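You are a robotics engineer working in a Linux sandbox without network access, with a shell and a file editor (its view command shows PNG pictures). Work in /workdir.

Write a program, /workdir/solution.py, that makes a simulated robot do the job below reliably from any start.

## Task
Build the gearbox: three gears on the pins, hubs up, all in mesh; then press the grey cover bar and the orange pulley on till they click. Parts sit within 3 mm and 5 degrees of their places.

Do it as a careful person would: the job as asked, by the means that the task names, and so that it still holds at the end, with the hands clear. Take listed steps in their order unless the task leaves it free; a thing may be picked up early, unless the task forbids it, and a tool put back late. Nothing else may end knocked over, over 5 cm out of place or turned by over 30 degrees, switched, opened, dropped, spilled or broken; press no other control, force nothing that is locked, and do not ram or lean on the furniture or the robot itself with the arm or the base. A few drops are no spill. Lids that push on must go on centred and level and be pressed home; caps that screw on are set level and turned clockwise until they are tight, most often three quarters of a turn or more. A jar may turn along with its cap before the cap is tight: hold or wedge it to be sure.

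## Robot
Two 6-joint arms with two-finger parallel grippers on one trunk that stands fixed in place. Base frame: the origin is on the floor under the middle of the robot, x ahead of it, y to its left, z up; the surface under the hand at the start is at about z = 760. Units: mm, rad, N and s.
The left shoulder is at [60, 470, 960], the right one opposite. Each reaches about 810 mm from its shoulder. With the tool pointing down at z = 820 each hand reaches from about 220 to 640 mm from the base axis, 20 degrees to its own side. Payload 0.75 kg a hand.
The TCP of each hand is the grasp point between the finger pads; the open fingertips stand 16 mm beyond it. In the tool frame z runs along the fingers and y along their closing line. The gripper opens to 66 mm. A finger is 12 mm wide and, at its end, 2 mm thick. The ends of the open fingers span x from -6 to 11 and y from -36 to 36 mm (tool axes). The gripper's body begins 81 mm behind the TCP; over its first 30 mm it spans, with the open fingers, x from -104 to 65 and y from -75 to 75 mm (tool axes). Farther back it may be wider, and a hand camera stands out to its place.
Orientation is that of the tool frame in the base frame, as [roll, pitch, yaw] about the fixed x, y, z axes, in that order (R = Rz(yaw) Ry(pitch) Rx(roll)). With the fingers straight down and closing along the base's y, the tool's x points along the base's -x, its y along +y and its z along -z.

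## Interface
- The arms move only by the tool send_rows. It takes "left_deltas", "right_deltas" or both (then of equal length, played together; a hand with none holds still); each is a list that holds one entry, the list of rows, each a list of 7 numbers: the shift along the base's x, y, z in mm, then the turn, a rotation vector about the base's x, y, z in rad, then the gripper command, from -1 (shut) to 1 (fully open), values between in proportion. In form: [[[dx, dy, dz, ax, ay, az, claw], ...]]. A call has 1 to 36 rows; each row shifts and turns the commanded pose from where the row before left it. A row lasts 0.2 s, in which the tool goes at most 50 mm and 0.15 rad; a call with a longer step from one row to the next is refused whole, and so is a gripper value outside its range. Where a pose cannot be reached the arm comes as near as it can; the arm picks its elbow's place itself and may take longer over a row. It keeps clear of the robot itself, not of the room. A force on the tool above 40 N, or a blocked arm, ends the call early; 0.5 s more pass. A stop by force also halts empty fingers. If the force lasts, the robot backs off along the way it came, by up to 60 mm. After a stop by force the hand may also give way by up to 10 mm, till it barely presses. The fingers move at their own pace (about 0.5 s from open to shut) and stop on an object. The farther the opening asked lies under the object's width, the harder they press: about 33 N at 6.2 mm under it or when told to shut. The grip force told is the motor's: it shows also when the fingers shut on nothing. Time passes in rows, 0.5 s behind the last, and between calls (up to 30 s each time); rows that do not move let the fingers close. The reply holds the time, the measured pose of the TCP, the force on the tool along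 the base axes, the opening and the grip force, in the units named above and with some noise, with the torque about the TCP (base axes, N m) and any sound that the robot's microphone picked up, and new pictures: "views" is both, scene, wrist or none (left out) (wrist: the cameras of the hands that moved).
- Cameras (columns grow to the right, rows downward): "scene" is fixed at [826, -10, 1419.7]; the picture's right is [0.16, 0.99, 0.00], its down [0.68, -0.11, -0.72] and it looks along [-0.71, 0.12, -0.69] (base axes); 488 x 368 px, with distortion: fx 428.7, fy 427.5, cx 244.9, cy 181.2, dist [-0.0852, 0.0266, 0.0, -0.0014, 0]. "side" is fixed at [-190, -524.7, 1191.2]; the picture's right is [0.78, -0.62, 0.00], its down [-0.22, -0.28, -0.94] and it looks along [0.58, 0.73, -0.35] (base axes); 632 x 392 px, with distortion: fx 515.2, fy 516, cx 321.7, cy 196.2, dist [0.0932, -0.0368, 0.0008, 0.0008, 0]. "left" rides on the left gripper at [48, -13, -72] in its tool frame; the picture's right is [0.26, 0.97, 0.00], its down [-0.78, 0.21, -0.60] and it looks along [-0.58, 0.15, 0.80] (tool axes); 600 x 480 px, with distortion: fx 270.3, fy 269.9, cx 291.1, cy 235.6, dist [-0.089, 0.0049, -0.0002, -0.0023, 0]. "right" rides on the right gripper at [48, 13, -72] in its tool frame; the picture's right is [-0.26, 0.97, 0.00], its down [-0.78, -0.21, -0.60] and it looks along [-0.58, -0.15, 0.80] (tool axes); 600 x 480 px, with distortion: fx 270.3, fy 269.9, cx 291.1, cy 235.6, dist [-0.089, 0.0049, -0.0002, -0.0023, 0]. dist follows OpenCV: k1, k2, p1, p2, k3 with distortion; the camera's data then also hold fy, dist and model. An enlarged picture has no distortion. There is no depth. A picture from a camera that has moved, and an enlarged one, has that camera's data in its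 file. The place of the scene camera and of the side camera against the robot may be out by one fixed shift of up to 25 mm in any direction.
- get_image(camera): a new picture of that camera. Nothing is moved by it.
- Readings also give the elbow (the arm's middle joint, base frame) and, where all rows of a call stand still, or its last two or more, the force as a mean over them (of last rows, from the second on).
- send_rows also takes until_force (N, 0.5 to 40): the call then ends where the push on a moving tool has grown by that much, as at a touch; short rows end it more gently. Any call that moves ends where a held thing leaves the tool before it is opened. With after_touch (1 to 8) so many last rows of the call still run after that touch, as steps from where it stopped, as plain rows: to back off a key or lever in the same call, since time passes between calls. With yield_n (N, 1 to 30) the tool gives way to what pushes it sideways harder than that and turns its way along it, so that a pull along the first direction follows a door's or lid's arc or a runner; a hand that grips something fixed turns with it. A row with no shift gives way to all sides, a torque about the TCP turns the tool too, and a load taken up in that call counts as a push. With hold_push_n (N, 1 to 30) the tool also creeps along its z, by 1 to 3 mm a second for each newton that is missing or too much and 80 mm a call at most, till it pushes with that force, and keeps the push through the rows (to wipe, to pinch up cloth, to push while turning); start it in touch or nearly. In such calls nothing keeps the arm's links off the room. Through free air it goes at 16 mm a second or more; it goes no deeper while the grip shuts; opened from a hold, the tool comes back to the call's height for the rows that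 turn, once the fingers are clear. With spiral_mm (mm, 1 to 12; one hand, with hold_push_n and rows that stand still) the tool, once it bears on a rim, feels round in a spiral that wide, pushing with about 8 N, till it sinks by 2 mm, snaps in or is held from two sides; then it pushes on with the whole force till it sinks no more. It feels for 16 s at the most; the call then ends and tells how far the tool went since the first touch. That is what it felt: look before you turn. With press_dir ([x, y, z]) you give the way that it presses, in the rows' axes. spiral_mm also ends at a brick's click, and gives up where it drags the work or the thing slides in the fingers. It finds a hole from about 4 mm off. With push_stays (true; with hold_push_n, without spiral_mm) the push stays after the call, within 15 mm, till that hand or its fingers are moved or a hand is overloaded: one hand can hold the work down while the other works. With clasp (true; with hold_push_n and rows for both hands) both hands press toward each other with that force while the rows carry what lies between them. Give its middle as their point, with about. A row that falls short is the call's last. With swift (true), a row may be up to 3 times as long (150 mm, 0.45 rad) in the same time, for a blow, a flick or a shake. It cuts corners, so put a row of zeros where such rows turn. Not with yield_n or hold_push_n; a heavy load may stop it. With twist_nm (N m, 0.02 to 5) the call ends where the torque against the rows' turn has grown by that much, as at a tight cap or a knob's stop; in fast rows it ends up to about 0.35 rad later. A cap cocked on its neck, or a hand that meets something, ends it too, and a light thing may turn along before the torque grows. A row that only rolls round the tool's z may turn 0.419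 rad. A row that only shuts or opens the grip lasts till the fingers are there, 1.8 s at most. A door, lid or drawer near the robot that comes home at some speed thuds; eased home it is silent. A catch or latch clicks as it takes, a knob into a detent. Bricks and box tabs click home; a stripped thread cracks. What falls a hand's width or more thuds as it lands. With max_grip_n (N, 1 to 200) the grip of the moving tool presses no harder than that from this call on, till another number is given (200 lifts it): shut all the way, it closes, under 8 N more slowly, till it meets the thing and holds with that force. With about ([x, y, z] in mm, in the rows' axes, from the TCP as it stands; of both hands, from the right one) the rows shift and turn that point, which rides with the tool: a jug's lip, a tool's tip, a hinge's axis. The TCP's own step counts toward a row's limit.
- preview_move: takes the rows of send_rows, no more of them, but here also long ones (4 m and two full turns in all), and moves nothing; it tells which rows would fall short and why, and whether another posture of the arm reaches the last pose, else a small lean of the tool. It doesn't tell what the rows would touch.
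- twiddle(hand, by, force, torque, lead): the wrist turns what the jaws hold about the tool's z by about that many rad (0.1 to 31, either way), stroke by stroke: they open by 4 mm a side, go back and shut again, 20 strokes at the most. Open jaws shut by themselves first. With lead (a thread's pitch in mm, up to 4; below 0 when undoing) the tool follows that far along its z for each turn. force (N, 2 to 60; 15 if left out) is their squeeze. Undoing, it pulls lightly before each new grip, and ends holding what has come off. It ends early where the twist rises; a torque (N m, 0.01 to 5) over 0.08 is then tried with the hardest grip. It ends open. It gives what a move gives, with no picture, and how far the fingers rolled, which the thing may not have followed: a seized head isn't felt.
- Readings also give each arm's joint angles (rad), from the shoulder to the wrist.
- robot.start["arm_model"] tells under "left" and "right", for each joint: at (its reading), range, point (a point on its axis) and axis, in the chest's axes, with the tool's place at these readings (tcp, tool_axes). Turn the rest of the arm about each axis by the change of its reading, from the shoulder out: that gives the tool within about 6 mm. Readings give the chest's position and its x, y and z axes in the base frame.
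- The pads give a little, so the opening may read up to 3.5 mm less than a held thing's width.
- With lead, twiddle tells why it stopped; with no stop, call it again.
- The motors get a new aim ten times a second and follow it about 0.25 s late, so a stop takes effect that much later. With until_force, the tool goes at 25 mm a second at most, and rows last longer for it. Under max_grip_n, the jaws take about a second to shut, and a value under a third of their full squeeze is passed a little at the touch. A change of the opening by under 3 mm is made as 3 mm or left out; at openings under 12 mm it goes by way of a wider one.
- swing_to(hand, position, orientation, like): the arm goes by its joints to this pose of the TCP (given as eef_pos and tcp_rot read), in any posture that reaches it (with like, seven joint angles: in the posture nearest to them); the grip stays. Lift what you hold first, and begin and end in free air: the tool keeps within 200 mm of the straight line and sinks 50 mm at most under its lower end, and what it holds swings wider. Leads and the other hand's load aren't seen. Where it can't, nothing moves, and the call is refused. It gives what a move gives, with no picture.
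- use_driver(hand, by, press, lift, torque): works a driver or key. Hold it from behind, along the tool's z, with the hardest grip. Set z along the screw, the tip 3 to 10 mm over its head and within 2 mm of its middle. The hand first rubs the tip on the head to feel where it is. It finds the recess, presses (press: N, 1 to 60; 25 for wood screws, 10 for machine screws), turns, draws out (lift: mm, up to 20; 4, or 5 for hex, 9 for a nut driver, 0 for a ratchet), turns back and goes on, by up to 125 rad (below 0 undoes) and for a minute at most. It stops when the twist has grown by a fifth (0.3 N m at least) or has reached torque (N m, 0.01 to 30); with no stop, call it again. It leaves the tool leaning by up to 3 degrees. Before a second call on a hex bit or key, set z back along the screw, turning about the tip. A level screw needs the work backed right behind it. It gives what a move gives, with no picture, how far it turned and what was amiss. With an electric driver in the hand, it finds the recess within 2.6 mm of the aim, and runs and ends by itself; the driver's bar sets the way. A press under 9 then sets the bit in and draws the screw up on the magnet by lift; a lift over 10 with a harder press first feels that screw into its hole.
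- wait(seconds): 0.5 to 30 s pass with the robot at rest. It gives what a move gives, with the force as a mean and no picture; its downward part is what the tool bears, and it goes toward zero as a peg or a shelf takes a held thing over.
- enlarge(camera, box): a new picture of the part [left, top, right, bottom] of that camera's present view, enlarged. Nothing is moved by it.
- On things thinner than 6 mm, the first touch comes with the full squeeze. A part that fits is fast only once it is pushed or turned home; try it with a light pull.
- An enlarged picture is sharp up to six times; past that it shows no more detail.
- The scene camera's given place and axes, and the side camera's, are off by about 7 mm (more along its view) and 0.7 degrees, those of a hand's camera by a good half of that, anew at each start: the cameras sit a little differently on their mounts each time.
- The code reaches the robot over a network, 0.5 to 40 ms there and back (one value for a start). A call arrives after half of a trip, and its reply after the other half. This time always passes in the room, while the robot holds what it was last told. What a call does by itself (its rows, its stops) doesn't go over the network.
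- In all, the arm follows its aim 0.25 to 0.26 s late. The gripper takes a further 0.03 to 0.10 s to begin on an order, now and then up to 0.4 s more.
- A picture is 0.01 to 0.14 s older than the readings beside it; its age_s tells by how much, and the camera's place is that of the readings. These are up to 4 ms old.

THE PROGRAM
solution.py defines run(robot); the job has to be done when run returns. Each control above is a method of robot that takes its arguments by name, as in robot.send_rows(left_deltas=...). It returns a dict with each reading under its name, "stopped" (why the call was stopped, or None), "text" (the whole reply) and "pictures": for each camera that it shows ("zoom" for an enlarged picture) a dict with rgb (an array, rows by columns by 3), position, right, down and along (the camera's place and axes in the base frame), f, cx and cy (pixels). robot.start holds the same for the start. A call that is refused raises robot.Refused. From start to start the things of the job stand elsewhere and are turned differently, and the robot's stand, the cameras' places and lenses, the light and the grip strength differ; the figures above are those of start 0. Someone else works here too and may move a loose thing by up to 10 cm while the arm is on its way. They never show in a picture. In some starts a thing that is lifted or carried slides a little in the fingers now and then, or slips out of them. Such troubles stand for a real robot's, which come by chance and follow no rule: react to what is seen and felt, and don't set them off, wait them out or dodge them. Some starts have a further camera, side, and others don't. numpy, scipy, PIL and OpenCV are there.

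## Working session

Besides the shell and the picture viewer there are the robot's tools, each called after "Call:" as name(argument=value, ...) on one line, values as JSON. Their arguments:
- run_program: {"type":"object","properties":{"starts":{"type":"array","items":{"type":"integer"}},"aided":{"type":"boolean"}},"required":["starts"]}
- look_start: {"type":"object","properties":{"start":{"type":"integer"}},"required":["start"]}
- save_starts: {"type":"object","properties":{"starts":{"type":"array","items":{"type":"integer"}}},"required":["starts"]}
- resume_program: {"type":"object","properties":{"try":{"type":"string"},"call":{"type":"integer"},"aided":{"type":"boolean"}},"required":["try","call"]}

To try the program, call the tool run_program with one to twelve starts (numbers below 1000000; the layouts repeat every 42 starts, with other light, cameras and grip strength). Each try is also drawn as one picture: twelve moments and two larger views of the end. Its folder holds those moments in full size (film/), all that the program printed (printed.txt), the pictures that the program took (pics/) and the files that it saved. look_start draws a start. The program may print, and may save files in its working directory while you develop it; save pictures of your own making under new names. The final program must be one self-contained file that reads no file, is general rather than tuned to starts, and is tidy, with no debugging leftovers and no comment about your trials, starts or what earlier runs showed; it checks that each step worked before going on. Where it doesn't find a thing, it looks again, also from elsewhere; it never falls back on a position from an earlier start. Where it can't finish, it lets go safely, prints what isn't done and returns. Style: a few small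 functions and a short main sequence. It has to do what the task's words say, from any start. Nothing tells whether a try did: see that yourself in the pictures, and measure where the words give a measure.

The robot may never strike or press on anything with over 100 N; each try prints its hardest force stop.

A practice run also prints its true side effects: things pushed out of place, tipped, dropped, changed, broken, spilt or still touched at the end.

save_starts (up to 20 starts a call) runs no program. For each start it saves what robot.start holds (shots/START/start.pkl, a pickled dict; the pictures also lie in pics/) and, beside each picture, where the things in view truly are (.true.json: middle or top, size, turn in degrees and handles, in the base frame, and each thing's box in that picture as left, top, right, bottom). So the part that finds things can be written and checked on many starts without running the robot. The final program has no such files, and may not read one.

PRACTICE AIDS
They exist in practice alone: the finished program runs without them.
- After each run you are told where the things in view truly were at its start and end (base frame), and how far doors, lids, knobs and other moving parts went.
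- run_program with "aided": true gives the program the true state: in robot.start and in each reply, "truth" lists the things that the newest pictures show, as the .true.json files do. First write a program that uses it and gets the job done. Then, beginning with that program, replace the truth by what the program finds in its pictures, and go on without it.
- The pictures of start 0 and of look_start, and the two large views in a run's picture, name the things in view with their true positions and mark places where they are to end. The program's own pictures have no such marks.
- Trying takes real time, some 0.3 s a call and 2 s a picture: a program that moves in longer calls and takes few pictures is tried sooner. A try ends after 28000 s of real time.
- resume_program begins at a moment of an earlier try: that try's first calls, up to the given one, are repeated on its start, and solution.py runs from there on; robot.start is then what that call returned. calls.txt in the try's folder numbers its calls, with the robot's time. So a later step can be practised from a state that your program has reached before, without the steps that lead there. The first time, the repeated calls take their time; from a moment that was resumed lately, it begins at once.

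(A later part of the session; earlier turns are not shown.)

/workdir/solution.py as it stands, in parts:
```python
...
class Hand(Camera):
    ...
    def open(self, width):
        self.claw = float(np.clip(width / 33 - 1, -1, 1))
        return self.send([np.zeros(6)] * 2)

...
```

View /workdir/v/a.png

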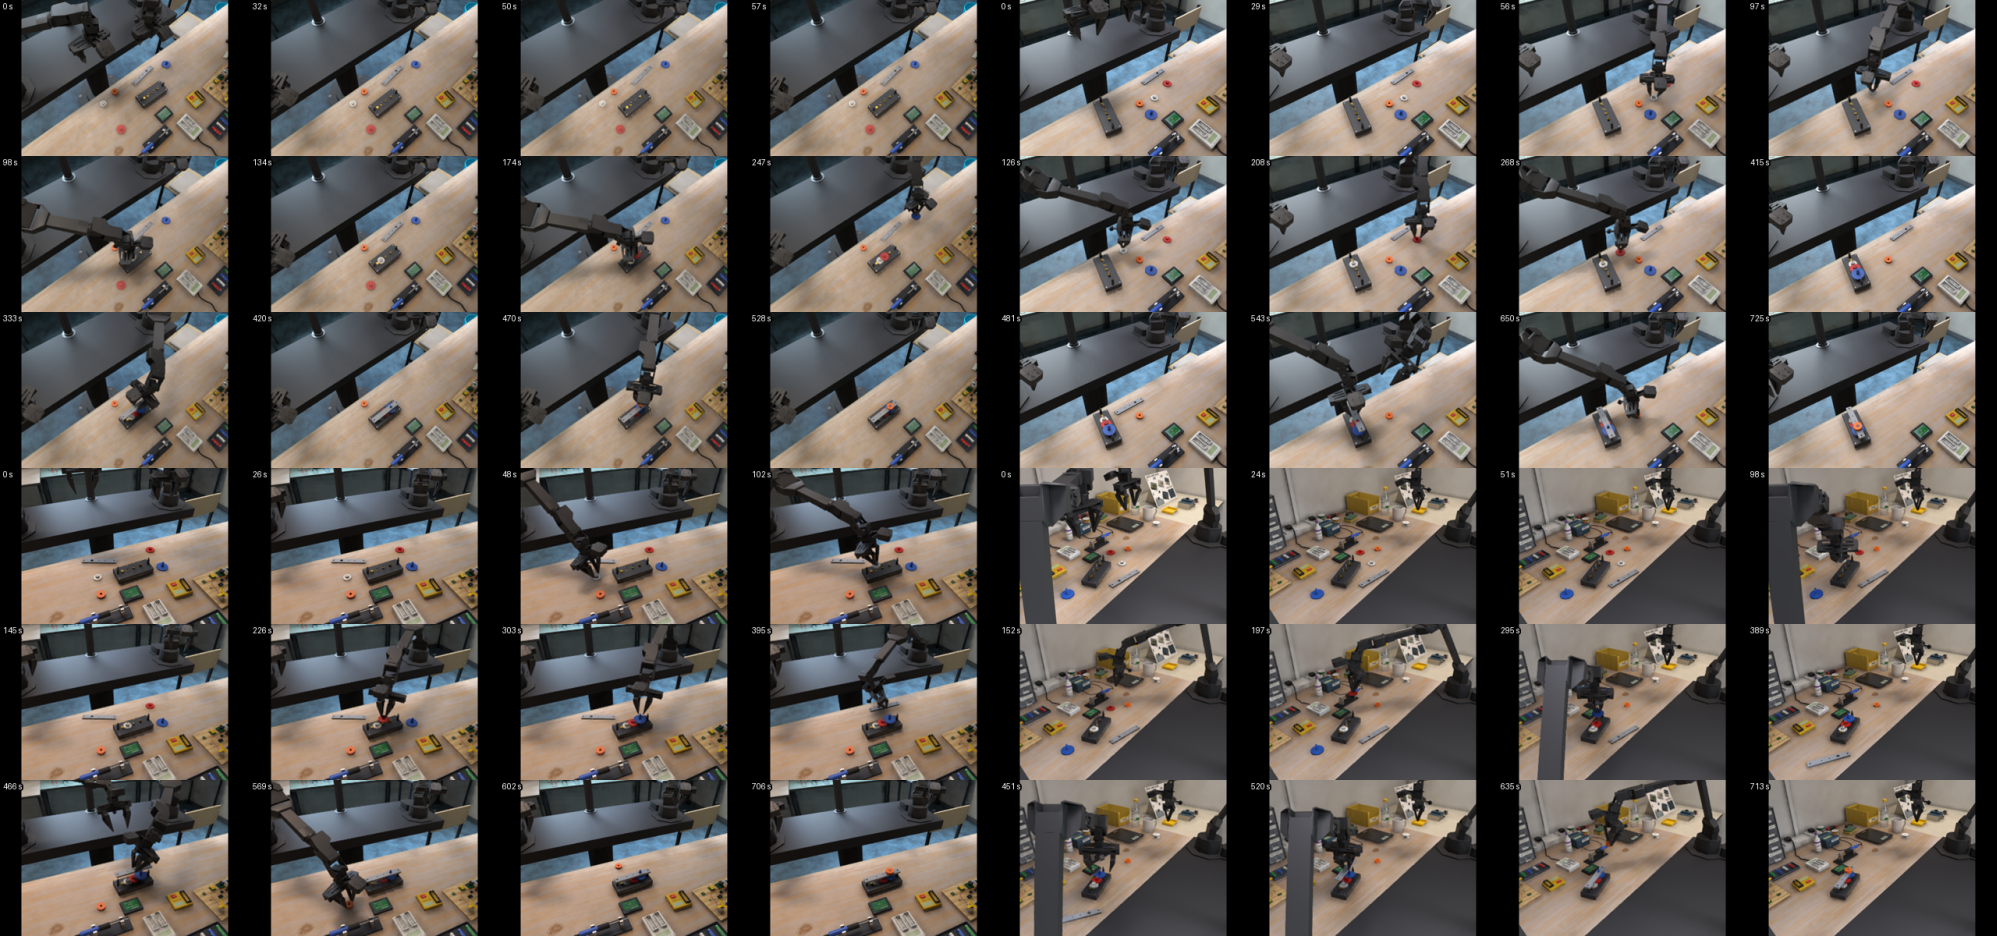

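Call:
run_program(starts=[5031,5032,5033,5034,5035,5036,5037,5038,5039,5040,5041], aided=false)

```text
start 5031: the program ran to its end; ended at 613 s after 327 calls; force stops 0; side effects: none; picture: runs/077_start5031/film.png
truly, at the start (base frame, mm): gearbox base middle [471.0, 18.0, 794.0], turned -108.0 degrees; white gear middle [504.0, -207.0, 768.0], turned 71.0 degrees; red gear middle [401.0, -153.0, 768.0], turned 27.0 degrees; blue gear middle [481.0, 220.0, 776.0], turned 21.0 degrees; cover bar middle [359.0, 16.0, 764.0], turned -85.0 degrees; pulley middle [490.0, 147.0, 766.0], turned -28.0 degrees; green practice board middle [595.0, 15.0, 774.0], turned -90.0 degrees; test button middle [626.0, 188.0, 780.0], slid to -0.0 (shut 0.0, open 2.0); tester contact spring middle [621.0, 232.0, 785.0], slid to -0.0 (shut 0.0, open 2.0); steel board holder middle [595.0, 15.0, 767.0], turned -90.0 degrees; yellow battery tester middle [645.0, 205.0, 774.0], turned -94.0 degrees; first bay contact spring middle [676.0, 80.0, 791.0], slid to -0.0 (shut 0.0, open 2.0); soldering iron middle [661.0, -106.0, 799.0], turned -90.0 degrees; second bay contact spring middle [677.0, 46.0, 791.0], slid to -0.0 (shut 0.0, open 2.0)
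truly, at the end (base frame, mm): gearbox base middle [472.0, 19.0, 794.0], turned -108.0 degrees; white gear middle [481.0, 45.0, 800.0], turned 65.0 degrees; red gear middle [472.0, 18.0, 807.0], turned -1.0 degrees; blue gear middle [462.0, -13.0, 822.0], turned 35.0 degrees; cover bar middle [472.0, 19.0, 821.0], turned -108.0 degrees; pulley middle [462.0, -13.0, 832.0], turned -9.0 degrees; empty white reel middle [535.0, -545.0, 772.0], turned -70.0 degrees; tester contact spring middle [621.0, 232.0, 785.0], slid to -0.0 (shut 0.0, open 2.0); servo dial middle [653.0, 419.0, 790.0], turned to 0.0 degrees (shut 0.0, open 180.0); yellow bell button middle [652.0, 373.0, 779.0], slid to -0.0 (shut 0.0, open 2.0)
truly, parts that move: test button slides from 0 (shut) to 2 (open) mm: -0 at the start, -0 to -0 on the way, -0 at the end; tester contact spring slides from 0 (shut) to 2 (open) mm: -0 at the start, -0 to -0 on the way, -0 at the end; first bay contact spring slides from 0 (shut) to 2 (open) mm: -0 at the start, -0 to -0 on the way, -0 at the end; second bay contact spring slides from 0 (shut) to 2 (open) mm: -0 at the start, -0 to -0 on the way, -0 at the end; servo dial turns from 0 (shut) to 180 (open) degrees: 0 at the start, 0 to 0 on the way, 0 at the end; motor switch slides from 0 (shut) to 12 (open) mm: 0 at the start, 0 to 0 on the way, 0 at the end; board power switch slides from 0 (shut) to 12 (open) mm: 0 at the start, 0 to 0 on the way, 0 at the end; kitchen scale tare button slides from 0 (shut) to 2 (open) mm: -0 at the start, -0 to -0 on the way, -0 at the end

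start 5032: the program ran to its end; ended at 541 s after 312 calls; force stops 0; side effects: none; picture: runs/077_start5032/film.png
truly, at the start (base frame, mm): gearbox base middle [385.0, -51.0, 794.0], turned -91.0 degrees; white gear middle [302.0, -256.0, 768.0], turned -133.0 degrees; red gear middle [363.0, 94.0, 768.0], turned 100.0 degrees; blue gear middle [329.0, 197.0, 776.0], turned -163.0 degrees; cover bar middle [300.0, -74.0, 764.0], turned -84.0 degrees; pulley middle [283.0, 48.0, 766.0], turned 81.0 degrees; test button middle [526.0, 138.0, 780.0], slid to -0.0 (shut 0.0, open 2.0); yellow battery tester middle [545.0, 155.0, 774.0], turned -94.0 degrees; green practice board middle [495.0, -35.0, 774.0], turned -90.0 degrees; steel board holder middle [495.0, -35.0, 767.0], turned -90.0 degrees; soldering iron middle [561.0, -155.0, 799.0], turned -90.0 degrees; yellow bell button middle [552.0, 323.0, 779.0], slid to -0.0 (shut 0.0, open 2.0); servo dial middle [552.0, 370.0, 790.0], turned to 0.0 degrees (shut 0.0, open 180.0); yellow propeller middle [650.0, 270.0, 806.0], turned to -0.0 degrees (shut 0.0, open 360.0); soldering iron rest middle [560.0, -140.0, 783.0], turned -90.0 degrees; white battery charger middle [620.0, 15.0, 777.0], turned -88.0 degrees
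truly, at the end (base frame, mm): gearbox base middle [385.0, -51.0, 794.0], turned -91.0 degrees; white gear middle [385.0, -23.0, 800.0], turned -121.0 degrees; red gear middle [385.0, -51.0, 807.0], turned 60.0 degrees; blue gear middle [384.0, -84.0, 822.0], turned -129.0 degrees; cover bar middle [385.0, -51.0, 821.0], turned -91.0 degrees; pulley middle [384.0, -84.0, 832.0], turned 36.0 degrees; servo dial middle [552.0, 370.0, 790.0], turned to 0.0 degrees (shut 0.0, open 180.0); empty white reel middle [435.0, -595.0, 772.0], turned -70.0 degrees; board power switch middle [541.0, 457.0, 782.0], slid to 0.0 (shut 0.0, open 12.0); yellow bell button middle [552.0, 323.0, 779.0], slid to -0.0 (shut 0.0, open 2.0); tester contact spring middle [521.0, 182.0, 785.0], slid to -0.0 (shut 0.0, open 2.0); soldering iron middle [561.0, -155.0, 799.0], turned -90.0 degrees; experiment board middle [600.0, 360.0, 780.0], turned -87.0 degrees; test button middle [526.0, 138.0, 780.0], slid to -0.0 (shut 0.0, open 2.0); yellow battery tester middle [545.0, 155.0, 774.0], turned -94.0 degrees; top desk drawer middle [385.0, -519.0, 618.0], slid to 0.0 (shut 0.0, open 360.0)
truly, parts that move: test button slides from 0 (shut) to 2 (open) mm: -0 at the start, -0 to -0 on the way, -0 at the end; yellow bell button slides from 0 (shut) to 2 (open) mm: -0 at the start, -0 to -0 on the way, -0 at the end; servo dial turns from 0 (shut) to 180 (open) degrees: 0 at the start, 0 to 0 on the way, 0 at the end; yellow propeller turns from 0 (shut) to 360 (open) degrees: -0 at the start, -0 to -0 on the way, -0 at the end; board power switch slides from 0 (shut) to 12 (open) mm: 0 at the start, 0 to 0 on the way, 0 at the end; motor switch slides from 0 (shut) to 12 (open) mm: 0 at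 the start, 0 to 0 on the way, 0 at the end; spray head slides from 0 (shut) to 5 (open) mm: -0 at the start, -0 to -0 on the way, -0 at the end; top desk drawer slides from 0 (shut) to 360 (open) mm: 0 at the start, 0 to 0 on the way, 0 at the end

start 5033: the program ran to its end; ended at 561 s after 293 calls; force stops 0; side effects: none; picture: runs/077_start5033/film.png
truly, at the start (base frame, mm): gearbox base middle [350.0, -58.0, 794.0], turned -84.0 degrees; white gear middle [305.0, -258.0, 768.0], turned 151.0 degrees; red gear middle [337.0, 98.0, 768.0], turned -165.0 degrees; blue gear middle [454.0, 99.0, 776.0], turned -91.0 degrees; cover bar middle [251.0, -7.0, 764.0], turned -93.0 degrees; pulley middle [436.0, -168.0, 766.0], turned 30.0 degrees; soldering iron middle [561.0, -156.0, 799.0], turned -90.0 degrees; green practice board middle [495.0, -35.0, 774.0], turned -90.0 degrees; test button middle [526.0, 138.0, 780.0], slid to -0.0 (shut 0.0, open 2.0); steel board holder middle [495.0, -35.0, 767.0], turned -90.0 degrees; soldering iron rest middle [560.0, -140.0, 783.0], turned -90.0 degrees; yellow battery tester middle [545.0, 155.0, 774.0], turned -94.0 degrees
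truly, at the end (base frame, mm): gearbox base middle [351.0, -58.0, 794.0], turned -84.0 degrees; white gear middle [347.0, -30.0, 800.0], turned 161.0 degrees; red gear middle [350.0, -59.0, 807.0], turned -168.0 degrees; blue gear middle [354.0, -91.0, 822.0], turned -128.0 degrees; cover bar middle [351.0, -58.0, 821.0], turned -84.0 degrees; pulley middle [354.0, -91.0, 832.0], turned -43.0 degrees; empty white reel middle [435.0, -595.0, 772.0], turned -70.0 degrees; servo dial middle [553.0, 369.0, 790.0], turned to 0.0 degrees (shut 0.0, open 180.0); motor switch middle [543.0, 419.0, 782.0], slid to 0.0 (shut 0.0, open 12.0); board power switch middle [541.0, 457.0, 782.0], slid to 0.0 (shut 0.0, open 12.0); yellow bell button middle [552.0, 323.0, 779.0], slid to -0.0 (shut 0.0, open 2.0); mug middle [530.0, -670.0, 807.0], turned -120.0 degrees; experiment board middle [600.0, 360.0, 780.0], turned -87.0 degrees; test button middle [526.0, 138.0, 780.0], slid to -0.0 (shut 0.0, open 2.0); kitchen scale tare button middle [524.0, -525.0, 779.0], slid to -0.0 (shut 0.0, open 2.0); yellow battery tester middle [545.0, 155.0, 774.0], turned -94.0 degrees
truly, parts that move: test button slides from 0 (shut) to 2 (open) mm: -0 at the start, -0 to -0 on the way, -0 at the end; servo dial turns from 0 (shut) to 180 (open) degrees: 0 at the start, 0 to 0 on the way, 0 at the end; yellow bell button slides from 0 (shut) to 2 (open) mm: -0 at the start, -0 to -0 on the way, -0 at the end; motor switch slides from 0 (shut) to 12 (open) mm: 0 at the start, 0 to 0 on the way, 0 at the end; kitchen scale tare button slides from 0 (shut) to 2 (open) mm: -0 at the start, -0 to -0 on the way, -0 at the end; top desk drawer slides from 0 (shut) to 360 (open) mm: 0 at the start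, 0 to 0 on the way, 0 at the end; board power switch slides from 0 (shut) to 12 (open) mm: 0 at the start, 0 to 0 on the way, 0 at the end; spray head slides from 0 (shut) to 5 (open) mm: -0 at the start, -0 to -0 on the way, -0 at the end

start 5034: the program ran to its end; ended at 539 s after 299 calls; force stops 0; side effects: none; picture: runs/077_start5034/film.png
truly, at the start (base frame, mm): gearbox base middle [338.0, -110.0, 794.0], turned 99.0 degrees; white gear middle [267.0, -299.0, 768.0], turned 153.0 degrees; red gear middle [383.0, 70.0, 768.0], turned 66.0 degrees; blue gear middle [325.0, 198.0, 776.0], turned 72.0 degrees; cover bar middle [252.0, 44.0, 764.0], turned -89.0 degrees; pulley middle [243.0, -136.0, 766.0], turned 178.0 degrees; tester contact spring middle [521.0, 182.0, 785.0], slid to -0.0 (shut 0.0, open 2.0); test button middle [526.0, 138.0, 780.0], slid to -0.0 (shut 0.0, open 2.0); yellow battery tester middle [545.0, 155.0, 774.0], turned -94.0 degrees; green practice board middle [495.0, -35.0, 774.0], turned -90.0 degrees; steel board holder middle [495.0, -35.0, 767.0], turned -90.0 degrees; yellow bell button middle [552.0, 323.0, 779.0], slid to -0.0 (shut 0.0, open 2.0); white battery charger middle [620.0, 15.0, 777.0], turned -88.0 degrees; yellow propeller middle [650.0, 270.0, 806.0], turned to -0.0 degrees (shut 0.0, open 360.0); soldering iron middle [561.0, -156.0, 799.0], turned -90.0 degrees; soldering iron rest middle [560.0, -140.0, 783.0], turned -90.0 degrees
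truly, at the end (base frame, mm): gearbox base middle [338.0, -109.0, 794.0], turned 99.0 degrees; white gear middle [342.0, -137.0, 800.0], turned 150.0 degrees; red gear middle [337.0, -108.0, 807.0], turned 29.0 degrees; blue gear middle [333.0, -76.0, 822.0], turned 4.0 degrees; cover bar middle [338.0, -109.0, 821.0], turned 99.0 degrees; pulley middle [333.0, -76.0, 832.0], turned -132.0 degrees; empty white reel middle [435.0, -595.0, 772.0], turned -70.0 degrees; kitchen scale tare button middle [524.0, -525.0, 779.0], slid to -0.0 (shut 0.0, open 2.0); board power switch middle [541.0, 457.0, 782.0], slid to 0.0 (shut 0.0, open 12.0); motor switch middle [543.0, 419.0, 782.0], slid to 0.0 (shut 0.0, open 12.0); soldering iron middle [561.0, -156.0, 799.0], turned -90.0 degrees; top desk drawer middle [385.0, -519.0, 618.0], slid to 0.0 (shut 0.0, open 360.0); servo dial middle [553.0, 369.0, 790.0], turned to 0.0 degrees (shut 0.0, open 180.0); kitchen scale middle [610.0, -470.0, 769.0], turned -90.0 degrees; soldering iron rest middle [560.0, -140.0, 783.0], turned -90.0 degrees; mug middle [530.0, -670.0, 807.0], turned -120.0 degrees
truly, parts that move: tester contact spring slides from 0 (shut) to 2 (open) mm: -0 at the start, -0 to -0 on the way, -0 at the end; test button slides from 0 (shut) to 2 (open) mm: -0 at the start, -0 to -0 on the way, -0 at the end; yellow bell button slides from 0 (shut) to 2 (open) mm: -0 at the start, -0 to -0 on the way, -0 at the end; yellow propeller turns from 0 (shut) to 360 (open) degrees: -0 at the start, -0 to -0 on the way, -0 at the end; servo dial turns from 0 (shut) to 180 (open) degrees: 0 at the start, 0 to 0 on the way, 0 at the end; motor switch slides from 0 (shut) to 12 (open) mm: 0 at the start, 0 to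 0 on the way, 0 at the end; kitchen scale tare button slides from 0 (shut) to 2 (open) mm: -0 at the start, -0 to -0 on the way, -0 at the end; top desk drawer slides from 0 (shut) to 360 (open) mm: 0 at the start, 0 to 0 on the way, 0 at the end

start 5035: the program ran to its end; ended at 571 s after 319 calls; force stops 0; side effects: none; picture: runs/077_start5035/film.png
truly, at the start (base frame, mm): gearbox base middle [457.0, -99.0, 794.0], turned 89.0 degrees; white gear middle [548.0, -113.0, 768.0], turned 99.0 degrees; red gear middle [459.0, 212.0, 768.0], turned -125.0 degrees; blue gear middle [459.0, 89.0, 776.0], turned 58.0 degrees; cover bar middle [371.0, -47.0, 764.0], turned -94.0 degrees; pulley middle [438.0, -225.0, 766.0], turned 86.0 degrees; soldering iron middle [661.0, -156.0, 799.0], turned -90.0 degrees; green practice board middle [595.0, -35.0, 774.0], turned -90.0 degrees; steel board holder middle [595.0, -35.0, 767.0], turned -90.0 degrees; soldering iron rest middle [660.0, -140.0, 783.0], turned -90.0 degrees; soldering iron lead middle [773.0, -284.0, 766.0]; white battery charger middle [720.0, 15.0, 777.0], turned -88.0 degrees
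truly, at the end (base frame, mm): gearbox base middle [457.0, -99.0, 794.0], turned 88.0 degrees; white gear middle [456.0, -127.0, 800.0], turned 76.0 degrees; red gear middle [457.0, -98.0, 807.0], turned 164.0 degrees; blue gear middle [458.0, -65.0, 822.0], turned 15.0 degrees; cover bar middle [457.0, -99.0, 821.0], turned 88.0 degrees; pulley middle [458.0, -65.0, 832.0], turned 42.0 degrees; empty white reel middle [535.0, -595.0, 772.0], turned -70.0 degrees; motor switch middle [643.0, 419.0, 782.0], slid to 0.0 (shut 0.0, open 12.0); servo dial middle [653.0, 369.0, 790.0], turned to 0.0 degrees (shut 0.0, open 180.0)
truly, parts that move: test button slides from 0 (shut) to 2 (open) mm: -0 at the start, -0 to -0 on the way, -0 at the end; motor switch slides from 0 (shut) to 12 (open) mm: 0 at the start, 0 to 0 on the way, 0 at the end; servo dial turns from 0 (shut) to 180 (open) degrees: 0 at the start, 0 to 0 on the way, 0 at the end; board power switch slides from 0 (shut) to 12 (open) mm: 0 at the start, 0 to 0 on the way, 0 at the end; yellow bell button slides from 0 (shut) to 2 (open) mm: -0 at the start, -0 to -0 on the way, -0 at the end; spray head slides from 0 (shut) to 5 (open) mm: -0 at the start, -0 to -0 on the way, -0 at the end; soldering switch slides from 0 (shut) to 12 (open) mm: 0 at the start, 0 to 0 on the way, 0 at the end; yellow propeller turns from 0 (shut) to 360 (open) degrees: -0 at the start, -0 to -0 on the way, -0 at the end

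start 5036: the program ran to its end; ended at 574 s after 303 calls; force stops 0; side effects: none; picture: runs/077_start5036/film.png
truly, at the start (base frame, mm): gearbox base middle [334.0, -37.0, 794.0], turned -86.0 degrees; white gear middle [423.0, -4.0, 768.0], turned -177.0 degrees; red gear middle [414.0, 94.0, 768.0], turned -22.0 degrees; blue gear middle [375.0, 215.0, 776.0], turned -129.0 degrees; cover bar middle [243.0, 30.0, 764.0], turned -88.0 degrees; pulley middle [436.0, -153.0, 766.0], turned 110.0 degrees; tester contact spring middle [521.0, 182.0, 785.0], slid to -0.0 (shut 0.0, open 2.0); test button middle [526.0, 138.0, 780.0], slid to -0.0 (shut 0.0, open 2.0); green practice board middle [495.0, -35.0, 774.0], turned -90.0 degrees; steel board holder middle [495.0, -35.0, 767.0], turned -90.0 degrees; yellow battery tester middle [545.0, 155.0, 774.0], turned -94.0 degrees; soldering iron middle [561.0, -155.0, 799.0], turned -90.0 degrees; yellow bell button middle [552.0, 323.0, 779.0], slid to -0.0 (shut 0.0, open 2.0); first bay contact spring middle [576.0, 30.0, 791.0], slid to -0.0 (shut 0.0, open 2.0); soldering iron rest middle [560.0, -140.0, 783.0], turned -90.0 degrees; second bay contact spring middle [577.0, -4.0, 791.0], slid to -0.0 (shut 0.0, open 2.0)
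truly, at the end (base frame, mm): gearbox base middle [334.0, -37.0, 794.0], turned -86.0 degrees; white gear middle [332.0, -9.0, 800.0], turned -153.0 degrees; red gear middle [334.0, -37.0, 807.0], turned -36.0 degrees; blue gear middle [336.0, -70.0, 822.0], turned 153.0 degrees; cover bar middle [334.0, -37.0, 821.0], turned -86.0 degrees; pulley middle [336.0, -70.0, 832.0], turned 126.0 degrees; board power switch middle [541.0, 457.0, 782.0], slid to 0.0 (shut 0.0, open 12.0); motor switch middle [543.0, 419.0, 782.0], slid to 0.0 (shut 0.0, open 12.0); blue nine volt battery middle [647.0, 461.0, 801.0], turned -87.0 degrees; empty white reel middle [435.0, -595.0, 772.0], turned -70.0 degrees; servo dial middle [552.0, 370.0, 790.0], turned to 0.0 degrees (shut 0.0, open 180.0); kitchen scale tare button middle [524.0, -525.0, 779.0], slid to -0.0 (shut 0.0, open 2.0); soldering iron middle [561.0, -155.0, 799.0], turned -90.0 degrees; experiment board middle [600.0, 360.0, 780.0], turned -87.0 degrees; yellow bell button middle [552.0, 323.0, 779.0], slid to -0.0 (shut 0.0, open 2.0); kitchen scale middle [610.0, -470.0, 769.0], turned -90.0 degrees
truly, parts that move: tester contact spring slides from 0 (shut) to 2 (open) mm: -0 at the start, -0 to -0 on the way, -0 at the end; test button slides from 0 (shut) to 2 (open) mm: -0 at the start, -0 to -0 on the way, -0 at the end; yellow bell button slides from 0 (shut) to 2 (open) mm: -0 at the start, -0 to -0 on the way, -0 at the end; first bay contact spring slides from 0 (shut) to 2 (open) mm: -0 at the start, -0 to -0 on the way, -0 at the end; second bay contact spring slides from 0 (shut) to 2 (open) mm: -0 at the start, -0 to -0 on the way, -0 at the end; servo dial turns from 0 (shut) to 180 (open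) degrees: 0 at the start, 0 to 0 on the way, 0 at the end; motor switch slides from 0 (shut) to 12 (open) mm: 0 at the start, 0 to 0 on the way, 0 at the end; board power switch slides from 0 (shut) to 12 (open) mm: 0 at the start, 0 to 0 on the way, 0 at the end

start 5037: the program ran to its end; ended at 531 s after 309 calls; force stops 0; side effects: none; picture: runs/077_start5037/film.png
truly, at the start (base frame, mm): gearbox base middle [370.0, -67.0, 794.0], turned -65.0 degrees; white gear middle [290.0, -211.0, 768.0], turned 121.0 degrees; red gear middle [369.0, 81.0, 768.0], turned 174.0 degrees; blue gear middle [458.0, 84.0, 776.0], turned -6.0 degrees; cover bar middle [379.0, 197.0, 764.0], turned -4.0 degrees; pulley middle [365.0, -281.0, 766.0], turned 63.0 degrees; green practice board middle [495.0, -35.0, 774.0], turned -90.0 degrees; steel board holder middle [495.0, -35.0, 767.0], turned -90.0 degrees; soldering iron middle [561.0, -156.0, 799.0], turned -90.0 degrees; soldering iron rest middle [560.0, -140.0, 783.0], turned -90.0 degrees; tester contact spring middle [521.0, 182.0, 785.0], slid to -0.0 (shut 0.0, open 2.0); test button middle [526.0, 138.0, 780.0], slid to -0.0 (shut 0.0, open 2.0); white battery charger middle [620.0, 15.0, 777.0], turned -88.0 degrees; yellow battery tester middle [545.0, 155.0, 774.0], turned -94.0 degrees; yellow bell button middle [552.0, 323.0, 779.0], slid to -0.0 (shut 0.0, open 2.0); spray head middle [745.0, -95.0, 883.0], slid to -0.0 (shut 0.0, open 5.0)
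truly, at the end (base frame, mm): gearbox base middle [370.0, -67.0, 794.0], turned -65.0 degrees; white gear middle [358.0, -42.0, 800.0], turned 111.0 degrees; red gear middle [370.0, -68.0, 807.0], turned 107.0 degrees; blue gear middle [384.0, -98.0, 822.0], turned -30.0 degrees; cover bar middle [370.0, -67.0, 821.0], turned -65.0 degrees; pulley middle [384.0, -98.0, 832.0], turned 82.0 degrees; servo dial middle [553.0, 369.0, 790.0], turned to 0.0 degrees (shut 0.0, open 180.0); motor switch middle [543.0, 419.0, 782.0], slid to 0.0 (shut 0.0, open 12.0); board power switch middle [541.0, 457.0, 782.0], slid to 0.0 (shut 0.0, open 12.0); yellow bell button middle [552.0, 323.0, 779.0], slid to -0.0 (shut 0.0, open 2.0); empty white reel middle [435.0, -595.0, 772.0], turned -70.0 degrees; kitchen scale tare button middle [524.0, -525.0, 779.0], slid to -0.0 (shut 0.0, open 2.0); tester contact spring middle [521.0, 182.0, 785.0], slid to -0.0 (shut 0.0, open 2.0); soldering iron middle [561.0, -156.0, 799.0], turned -90.0 degrees; experiment board middle [600.0, 360.0, 780.0], turned -87.0 degrees; test button middle [526.0, 138.0, 780.0], slid to -0.0 (shut 0.0, open 2.0)
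truly, parts that move: tester contact spring slides from 0 (shut) to 2 (open) mm: -0 at the start, -0 to -0 on the way, -0 at the end; test button slides from 0 (shut) to 2 (open) mm: -0 at the start, -0 to -0 on the way, -0 at the end; yellow bell button slides from 0 (shut) to 2 (open) mm: -0 at the start, -0 to -0 on the way, -0 at the end; spray head slides from 0 (shut) to 5 (open) mm: -0 at the start, -0 to -0 on the way, -0 at the end; motor switch slides from 0 (shut) to 12 (open) mm: 0 at the start, 0 to 0 on the way, 0 at the end; servo dial turns from 0 (shut) to 180 (open) degrees: 0 at the start, 0 to 0 on the way, 0 at the end; board power switch slides from 0 (shut) to 12 (open) mm: 0 at the start, 0 to 0 on the way, 0 at the end; kitchen scale tare button slides from 0 (shut) to 2 (open) mm: -0 at the start, -0 to -0 on the way, -0 at the end

start 5038: the program ran to its end; ended at 550 s after 309 calls; force stops 0; side effects: none; picture: runs/077_start5038/film.png
truly, at the start (base frame, mm): gearbox base middle [385.0, -41.0, 794.0], turned -80.0 degrees; white gear middle [417.0, -173.0, 768.0], turned -15.0 degrees; red gear middle [316.0, 124.0, 768.0], turned 8.0 degrees; blue gear middle [389.0, 107.0, 776.0], turned -4.0 degrees; cover bar middle [267.0, -58.0, 764.0], turned -70.0 degrees; pulley middle [316.0, -187.0, 766.0], turned 132.0 degrees; test button middle [526.0, 138.0, 780.0], slid to -0.0 (shut 0.0, open 2.0); yellow battery tester middle [545.0, 155.0, 774.0], turned -94.0 degrees; soldering iron middle [561.0, -156.0, 799.0], turned -90.0 degrees; green practice board middle [495.0, -35.0, 774.0], turned -90.0 degrees; steel board holder middle [495.0, -35.0, 767.0], turned -90.0 degrees; first bay contact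 spring middle [576.0, 30.0, 791.0], slid to -0.0 (shut 0.0, open 2.0); yellow bell button middle [552.0, 323.0, 779.0], slid to -0.0 (shut 0.0, open 2.0); second bay contact spring middle [577.0, -4.0, 791.0], slid to -0.0 (shut 0.0, open 2.0); soldering iron rest middle [560.0, -140.0, 783.0], turned -90.0 degrees; servo dial middle [553.0, 369.0, 790.0], turned to 0.0 degrees (shut 0.0, open 180.0)
truly, at the end (base frame, mm): gearbox base middle [385.0, -41.0, 794.0], turned -80.0 degrees; white gear middle [380.0, -14.0, 800.0], turned -24.0 degrees; red gear middle [385.0, -42.0, 807.0], turned 34.0 degrees; blue gear middle [391.0, -74.0, 822.0], turned -39.0 degrees; cover bar middle [385.0, -41.0, 821.0], turned -80.0 degrees; pulley middle [391.0, -74.0, 832.0], turned 120.0 degrees; servo dial middle [553.0, 369.0, 790.0], turned to 0.0 degrees (shut 0.0, open 180.0); empty white reel middle [435.0, -595.0, 772.0], turned -70.0 degrees; motor switch middle [543.0, 419.0, 782.0], slid to 0.0 (shut 0.0, open 12.0); yellow bell button middle [552.0, 323.0, 779.0], slid to -0.0 (shut 0.0, open 2.0); board power switch middle [541.0, 457.0, 782.0], slid to 0.0 (shut 0.0, open 12.0); tester contact spring middle [521.0, 182.0, 785.0], slid to -0.0 (shut 0.0, open 2.0); soldering iron middle [561.0, -156.0, 799.0], turned -90.0 degrees; test button middle [526.0, 138.0, 780.0], slid to -0.0 (shut 0.0, open 2.0); experiment board middle [600.0, 360.0, 780.0], turned -87.0 degrees; yellow battery tester middle [545.0, 155.0, 774.0], turned -94.0 degrees
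truly, parts that move: test button slides from 0 (shut) to 2 (open) mm: -0 at the start, -0 to -0 on the way, -0 at the end; first bay contact spring slides from 0 (shut) to 2 (open) mm: -0 at the start, -0 to -0 on the way, -0 at the end; yellow bell button slides from 0 (shut) to 2 (open) mm: -0 at the start, -0 to -0 on the way, -0 at the end; second bay contact spring slides from 0 (shut) to 2 (open) mm: -0 at the start, -0 to -0 on the way, -0 at the end; servo dial turns from 0 (shut) to 180 (open) degrees: 0 at the start, 0 to 0 on the way, 0 at the end; motor switch slides from 0 (shut) to 12 (open) mm: 0 at the start, 0 to 0 on the way, 0 at the end; board power switch slides from 0 (shut) to 12 (open) mm: 0 at the start, 0 to 0 on the way, 0 at the end; spray head slides from 0 (shut) to 5 (open) mm: -0 at the start, -0 to -0 on the way, -0 at the end

start 5039: the program ran to its end; ended at 582 s after 320 calls; force stops 0; side effects: none; picture: runs/077_start5039/film.png
truly, at the start (base frame, mm): gearbox base middle [434.0, 99.0, 794.0], turned -88.0 degrees; white gear middle [330.0, 229.0, 768.0], turned 78.0 degrees; red gear middle [424.0, -86.0, 768.0], turned 83.0 degrees; blue gear middle [491.0, 298.0, 776.0], turned 102.0 degrees; cover bar middle [310.0, -4.0, 764.0], turned 105.0 degrees; pulley middle [508.0, 223.0, 766.0], turned -97.0 degrees; green practice board middle [545.0, 115.0, 774.0], turned -90.0 degrees; steel board holder middle [545.0, 115.0, 767.0], turned -90.0 degrees; soldering iron middle [611.0, -6.0, 799.0], turned -90.0 degrees; soldering iron rest middle [610.0, 10.0, 783.0], turned -90.0 degrees; test button middle [576.0, 288.0, 780.0], slid to -0.0 (shut 0.0, open 2.0); second bay contact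 spring middle [627.0, 146.0, 791.0], slid to -0.0 (shut 0.0, open 2.0); first bay contact spring middle [626.0, 180.0, 791.0], slid to -0.0 (shut 0.0, open 2.0); tester contact spring middle [571.0, 332.0, 785.0], slid to -0.0 (shut 0.0, open 2.0); yellow battery tester middle [595.0, 305.0, 774.0], turned -94.0 degrees; empty white reel middle [485.0, -445.0, 772.0], turned -70.0 degrees
truly, at the end (base frame, mm): gearbox base middle [434.0, 99.0, 794.0], turned -88.0 degrees; white gear middle [433.0, 127.0, 800.0], turned 70.0 degrees; red gear middle [434.0, 98.0, 807.0], turned 121.0 degrees; blue gear middle [435.0, 65.0, 822.0], turned 75.0 degrees; cover bar middle [434.0, 99.0, 821.0], turned -88.0 degrees; pulley middle [435.0, 65.0, 832.0], turned -55.0 degrees; empty white reel middle [485.0, -445.0, 772.0], turned -70.0 degrees; kitchen scale tare button middle [574.0, -375.0, 779.0], slid to -0.0 (shut 0.0, open 2.0); tester contact spring middle [571.0, 332.0, 785.0], slid to -0.0 (shut 0.0, open 2.0); test button middle [576.0, 288.0, 780.0], slid to -0.0 (shut 0.0, open 2.0); mug middle [580.0, -520.0, 807.0], turned -120.0 degrees; top desk drawer middle [435.0, -369.0, 618.0], slid to 0.0 (shut 0.0, open 360.0); yellow battery tester middle [595.0, 305.0, 774.0], turned -94.0 degrees; green practice board middle [545.0, 115.0, 774.0], turned -90.0 degrees; steel board holder middle [545.0, 115.0, 767.0], turned -90.0 degrees
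truly, parts that move: test button slides from 0 (shut) to 2 (open) mm: -0 at the start, -0 to -0 on the way, -0 at the end; second bay contact spring slides from 0 (shut) to 2 (open) mm: -0 at the start, -0 to -0 on the way, -0 at the end; first bay contact spring slides from 0 (shut) to 2 (open) mm: -0 at the start, -0 to -0 on the way, -0 at the end; tester contact spring slides from 0 (shut) to 2 (open) mm: -0 at the start, -0 to -0 on the way, -0 at the end; yellow bell button slides from 0 (shut) to 2 (open) mm: -0 at the start, -0 to -0 on the way, -0 at the end; top desk drawer slides from 0 (shut) to 360 (open) mm: 0 at the start, 0 to 0 on the way, 0 at the end; kitchen scale tare button slides from 0 (shut) to 2 (open) mm: -0 at the start, -0 to -0 on the way, -0 at the end

start 5040: the program ran to its end; ended at 642 s after 333 calls; force stops 0; side effects: none; picture: runs/077_start5040/film.png
truly, at the start (base frame, mm): gearbox base middle [349.0, 6.0, 794.0], turned -108.0 degrees; white gear middle [283.0, -140.0, 768.0], turned 37.0 degrees; red gear middle [411.0, 170.0, 768.0], turned 39.0 degrees; blue gear middle [408.0, 276.0, 776.0], turned 179.0 degrees; cover bar middle [255.0, 77.0, 764.0], turned -92.0 degrees; pulley middle [433.0, -122.0, 766.0], turned 89.0 degrees; green practice board middle [495.0, 15.0, 774.0], turned -90.0 degrees; steel board holder middle [495.0, 15.0, 767.0], turned -90.0 degrees; soldering iron middle [561.0, -105.0, 799.0], turned -90.0 degrees; soldering iron rest middle [560.0, -90.0, 783.0], turned -90.0 degrees; tester contact spring middle [521.0, 232.0, 785.0], slid to -0.0 (shut 0.0, open 2.0); second bay contact spring middle [577.0, 46.0, 791.0], slid to -0.0 (shut 0.0, open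 2.0); test button middle [526.0, 188.0, 780.0], slid to -0.0 (shut 0.0, open 2.0); first bay contact spring middle [576.0, 80.0, 791.0], slid to -0.0 (shut 0.0, open 2.0); yellow bell button middle [552.0, 373.0, 779.0], slid to -0.0 (shut 0.0, open 2.0); yellow battery tester middle [545.0, 205.0, 774.0], turned -94.0 degrees
truly, at the end (base frame, mm): gearbox base middle [349.0, 6.0, 794.0], turned -108.0 degrees; white gear middle [357.0, 33.0, 800.0], turned -15.0 degrees; red gear middle [348.0, 5.0, 807.0], turned 18.0 degrees; blue gear middle [338.0, -26.0, 822.0], turned 142.0 degrees; cover bar middle [349.0, 6.0, 821.0], turned -108.0 degrees; pulley middle [338.0, -26.0, 832.0], turned 103.0 degrees; board power switch middle [541.0, 507.0, 782.0], slid to 0.0 (shut 0.0, open 12.0); motor switch middle [543.0, 469.0, 782.0], slid to 0.0 (shut 0.0, open 12.0); blue nine volt battery middle [647.0, 511.0, 801.0], turned -87.0 degrees; empty white reel middle [435.0, -545.0, 772.0], turned -70.0 degrees; servo dial middle [552.0, 420.0, 790.0], turned to 0.0 degrees (shut 0.0, open 180.0); experiment board middle [600.0, 410.0, 780.0], turned -87.0 degrees; yellow bell button middle [552.0, 373.0, 779.0], slid to -0.0 (shut 0.0, open 2.0); servo arm middle [655.0, 385.0, 798.0], turned to 0.0 degrees (shut 0.0, open 180.0); top desk drawer middle [385.0, -469.0, 618.0], slid to 0.0 (shut 0.0, open 360.0); mug middle [530.0, -620.0, 807.0], turned -120.0 degrees
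truly, parts that move: tester contact spring slides from 0 (shut) to 2 (open) mm: -0 at the start, -0 to -0 on the way, -0 at the end; second bay contact spring slides from 0 (shut) to 2 (open) mm: -0 at the start, -0 to -0 on the way, -0 at the end; test button slides from 0 (shut) to 2 (open) mm: -0 at the start, -0 to -0 on the way, -0 at the end; first bay contact spring slides from 0 (shut) to 2 (open) mm: -0 at the start, -0 to -0 on the way, -0 at the end; yellow bell button slides from 0 (shut) to 2 (open) mm: -0 at the start, -0 to -0 on the way, -0 at the end; servo dial turns from 0 (shut) to 180 (open) degrees: 0 at the start, 0 to 0 on the way, 0 at the end; motor switch slides from 0 (shut) to 12 (open) mm: 0 at the start, 0 to 0 on the way, 0 at the end; board power switch slides from 0 (shut) to 12 (open) mm: 0 at the start, 0 to 0 on the way, 0 at the end

start 5041: the program ran to its end; ended at 605 s after 335 calls; force stops 0; side effects: none; picture: runs/077_start5041/film.png
truly, at the start (base frame, mm): gearbox base middle [448.0, 96.0, 794.0], turned -85.0 degrees; white gear middle [377.0, 301.0, 768.0], turned -45.0 degrees; red gear middle [353.0, 117.0, 768.0], turned 3.0 degrees; blue gear middle [317.0, 23.0, 776.0], turned 9.0 degrees; cover bar middle [362.0, -139.0, 764.0], turned -153.0 degrees; pulley middle [510.0, -28.0, 766.0], turned -113.0 degrees; test button middle [576.0, 288.0, 780.0], slid to -0.0 (shut 0.0, open 2.0); green practice board middle [545.0, 115.0, 774.0], turned -90.0 degrees; steel board holder middle [545.0, 115.0, 767.0], turned -90.0 degrees; soldering iron middle [611.0, -6.0, 799.0], turned -90.0 degrees; yellow battery tester middle [595.0, 305.0, 774.0], turned -94.0 degrees; soldering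 iron rest middle [610.0, 10.0, 783.0], turned -90.0 degrees; kitchen scale tare button middle [574.0, -375.0, 779.0], slid to -0.0 (shut 0.0, open 2.0); empty white reel middle [485.0, -445.0, 772.0], turned -70.0 degrees; white battery charger middle [670.0, 165.0, 777.0], turned -88.0 degrees; yellow bell button middle [602.0, 473.0, 779.0], slid to -0.0 (shut 0.0, open 2.0)
truly, at the end (base frame, mm): gearbox base middle [448.0, 96.0, 794.0], turned -85.0 degrees; white gear middle [445.0, 123.0, 800.0], turned -57.0 degrees; red gear middle [448.0, 95.0, 807.0], turned 11.0 degrees; blue gear middle [452.0, 62.0, 822.0], turned 59.0 degrees; cover bar middle [448.0, 96.0, 821.0], turned -85.0 degrees; pulley middle [452.0, 62.0, 832.0], turned -133.0 degrees; empty white reel middle [485.0, -445.0, 772.0], turned -70.0 degrees; kitchen scale tare button middle [574.0, -375.0, 779.0], slid to -0.0 (shut 0.0, open 2.0); test button middle [576.0, 288.0, 780.0], slid to -0.0 (shut 0.0, open 2.0); mug middle [580.0, -520.0, 807.0], turned -120.0 degrees; yellow battery tester middle [595.0, 305.0, 774.0], turned -94.0 degrees; yellow bell button middle [602.0, 473.0, 779.0], slid to -0.0 (shut 0.0, open 2.0); top desk drawer middle [435.0, -369.0, 618.0], slid to 0.0 (shut 0.0, open 360.0); servo dial middle [603.0, 519.0, 790.0], turned to 0.0 degrees (shut 0.0, open 180.0); motor switch middle [593.0, 569.0, 782.0], slid to 0.0 (shut 0.0, open 12.0); green practice board middle [545.0, 115.0, 774.0], turned -90.0 degrees
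truly, parts that move: test button slides from 0 (shut) to 2 (open) mm: -0 at the start, -0 to -0 on the way, -0 at the end; kitchen scale tare button slides from 0 (shut) to 2 (open) mm: -0 at the start, -0 to -0 on the way, -0 at the end; yellow bell button slides from 0 (shut) to 2 (open) mm: -0 at the start, -0 to -0 on the way, -0 at the end; servo dial turns from 0 (shut) to 180 (open) degrees: 0 at the start, 0 to 0 on the way, 0 at the end; top desk drawer slides from 0 (shut) to 360 (open) mm: 0 at the start, 0 to 0 on the way, 0 at the end; motor switch slides from 0 (shut) to 12 (open) mm: 0 at the start, 0 to 0 on the way, 0 at the end; spray head slides from 0 (shut) to 5 (open) mm: -0 at the start, -0 to -0 on the way, -0 at the end; first bay contact spring slides from 0 (shut) to 2 (open) mm: -0 at the start, -0 to -0 on the way, -0 at the end
```

```bash
cd /workdir && cmp solution.py final_075.py && echo same; cat runs/077_start*/printed.txt | wc -c; grep -c "open(\"\|open('\|truth\|pickle" solution.py; python3 - <<'E'
import glob,numpy as np
for d in sorted(glob.glob('runs/077_start*')):
    L=[l.split() for l in open(d+'/calls.txt')];t=np.array([float(l[1]) for l in L])
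    print(d[-4:],[int(L[i][0]) for i in range(1,len(L)) if L[i][3]=='enlarge'==L[i-1][3] and t[i]-t[i-1]>5],end=' ')
E
```

```text
same
0
0
5031 [] 5032 [] 5033 [] 5034 [] 5035 [] 5036 [] 5037 [] 5038 [] 5039 [] 5040 [] 5041 [] 
```

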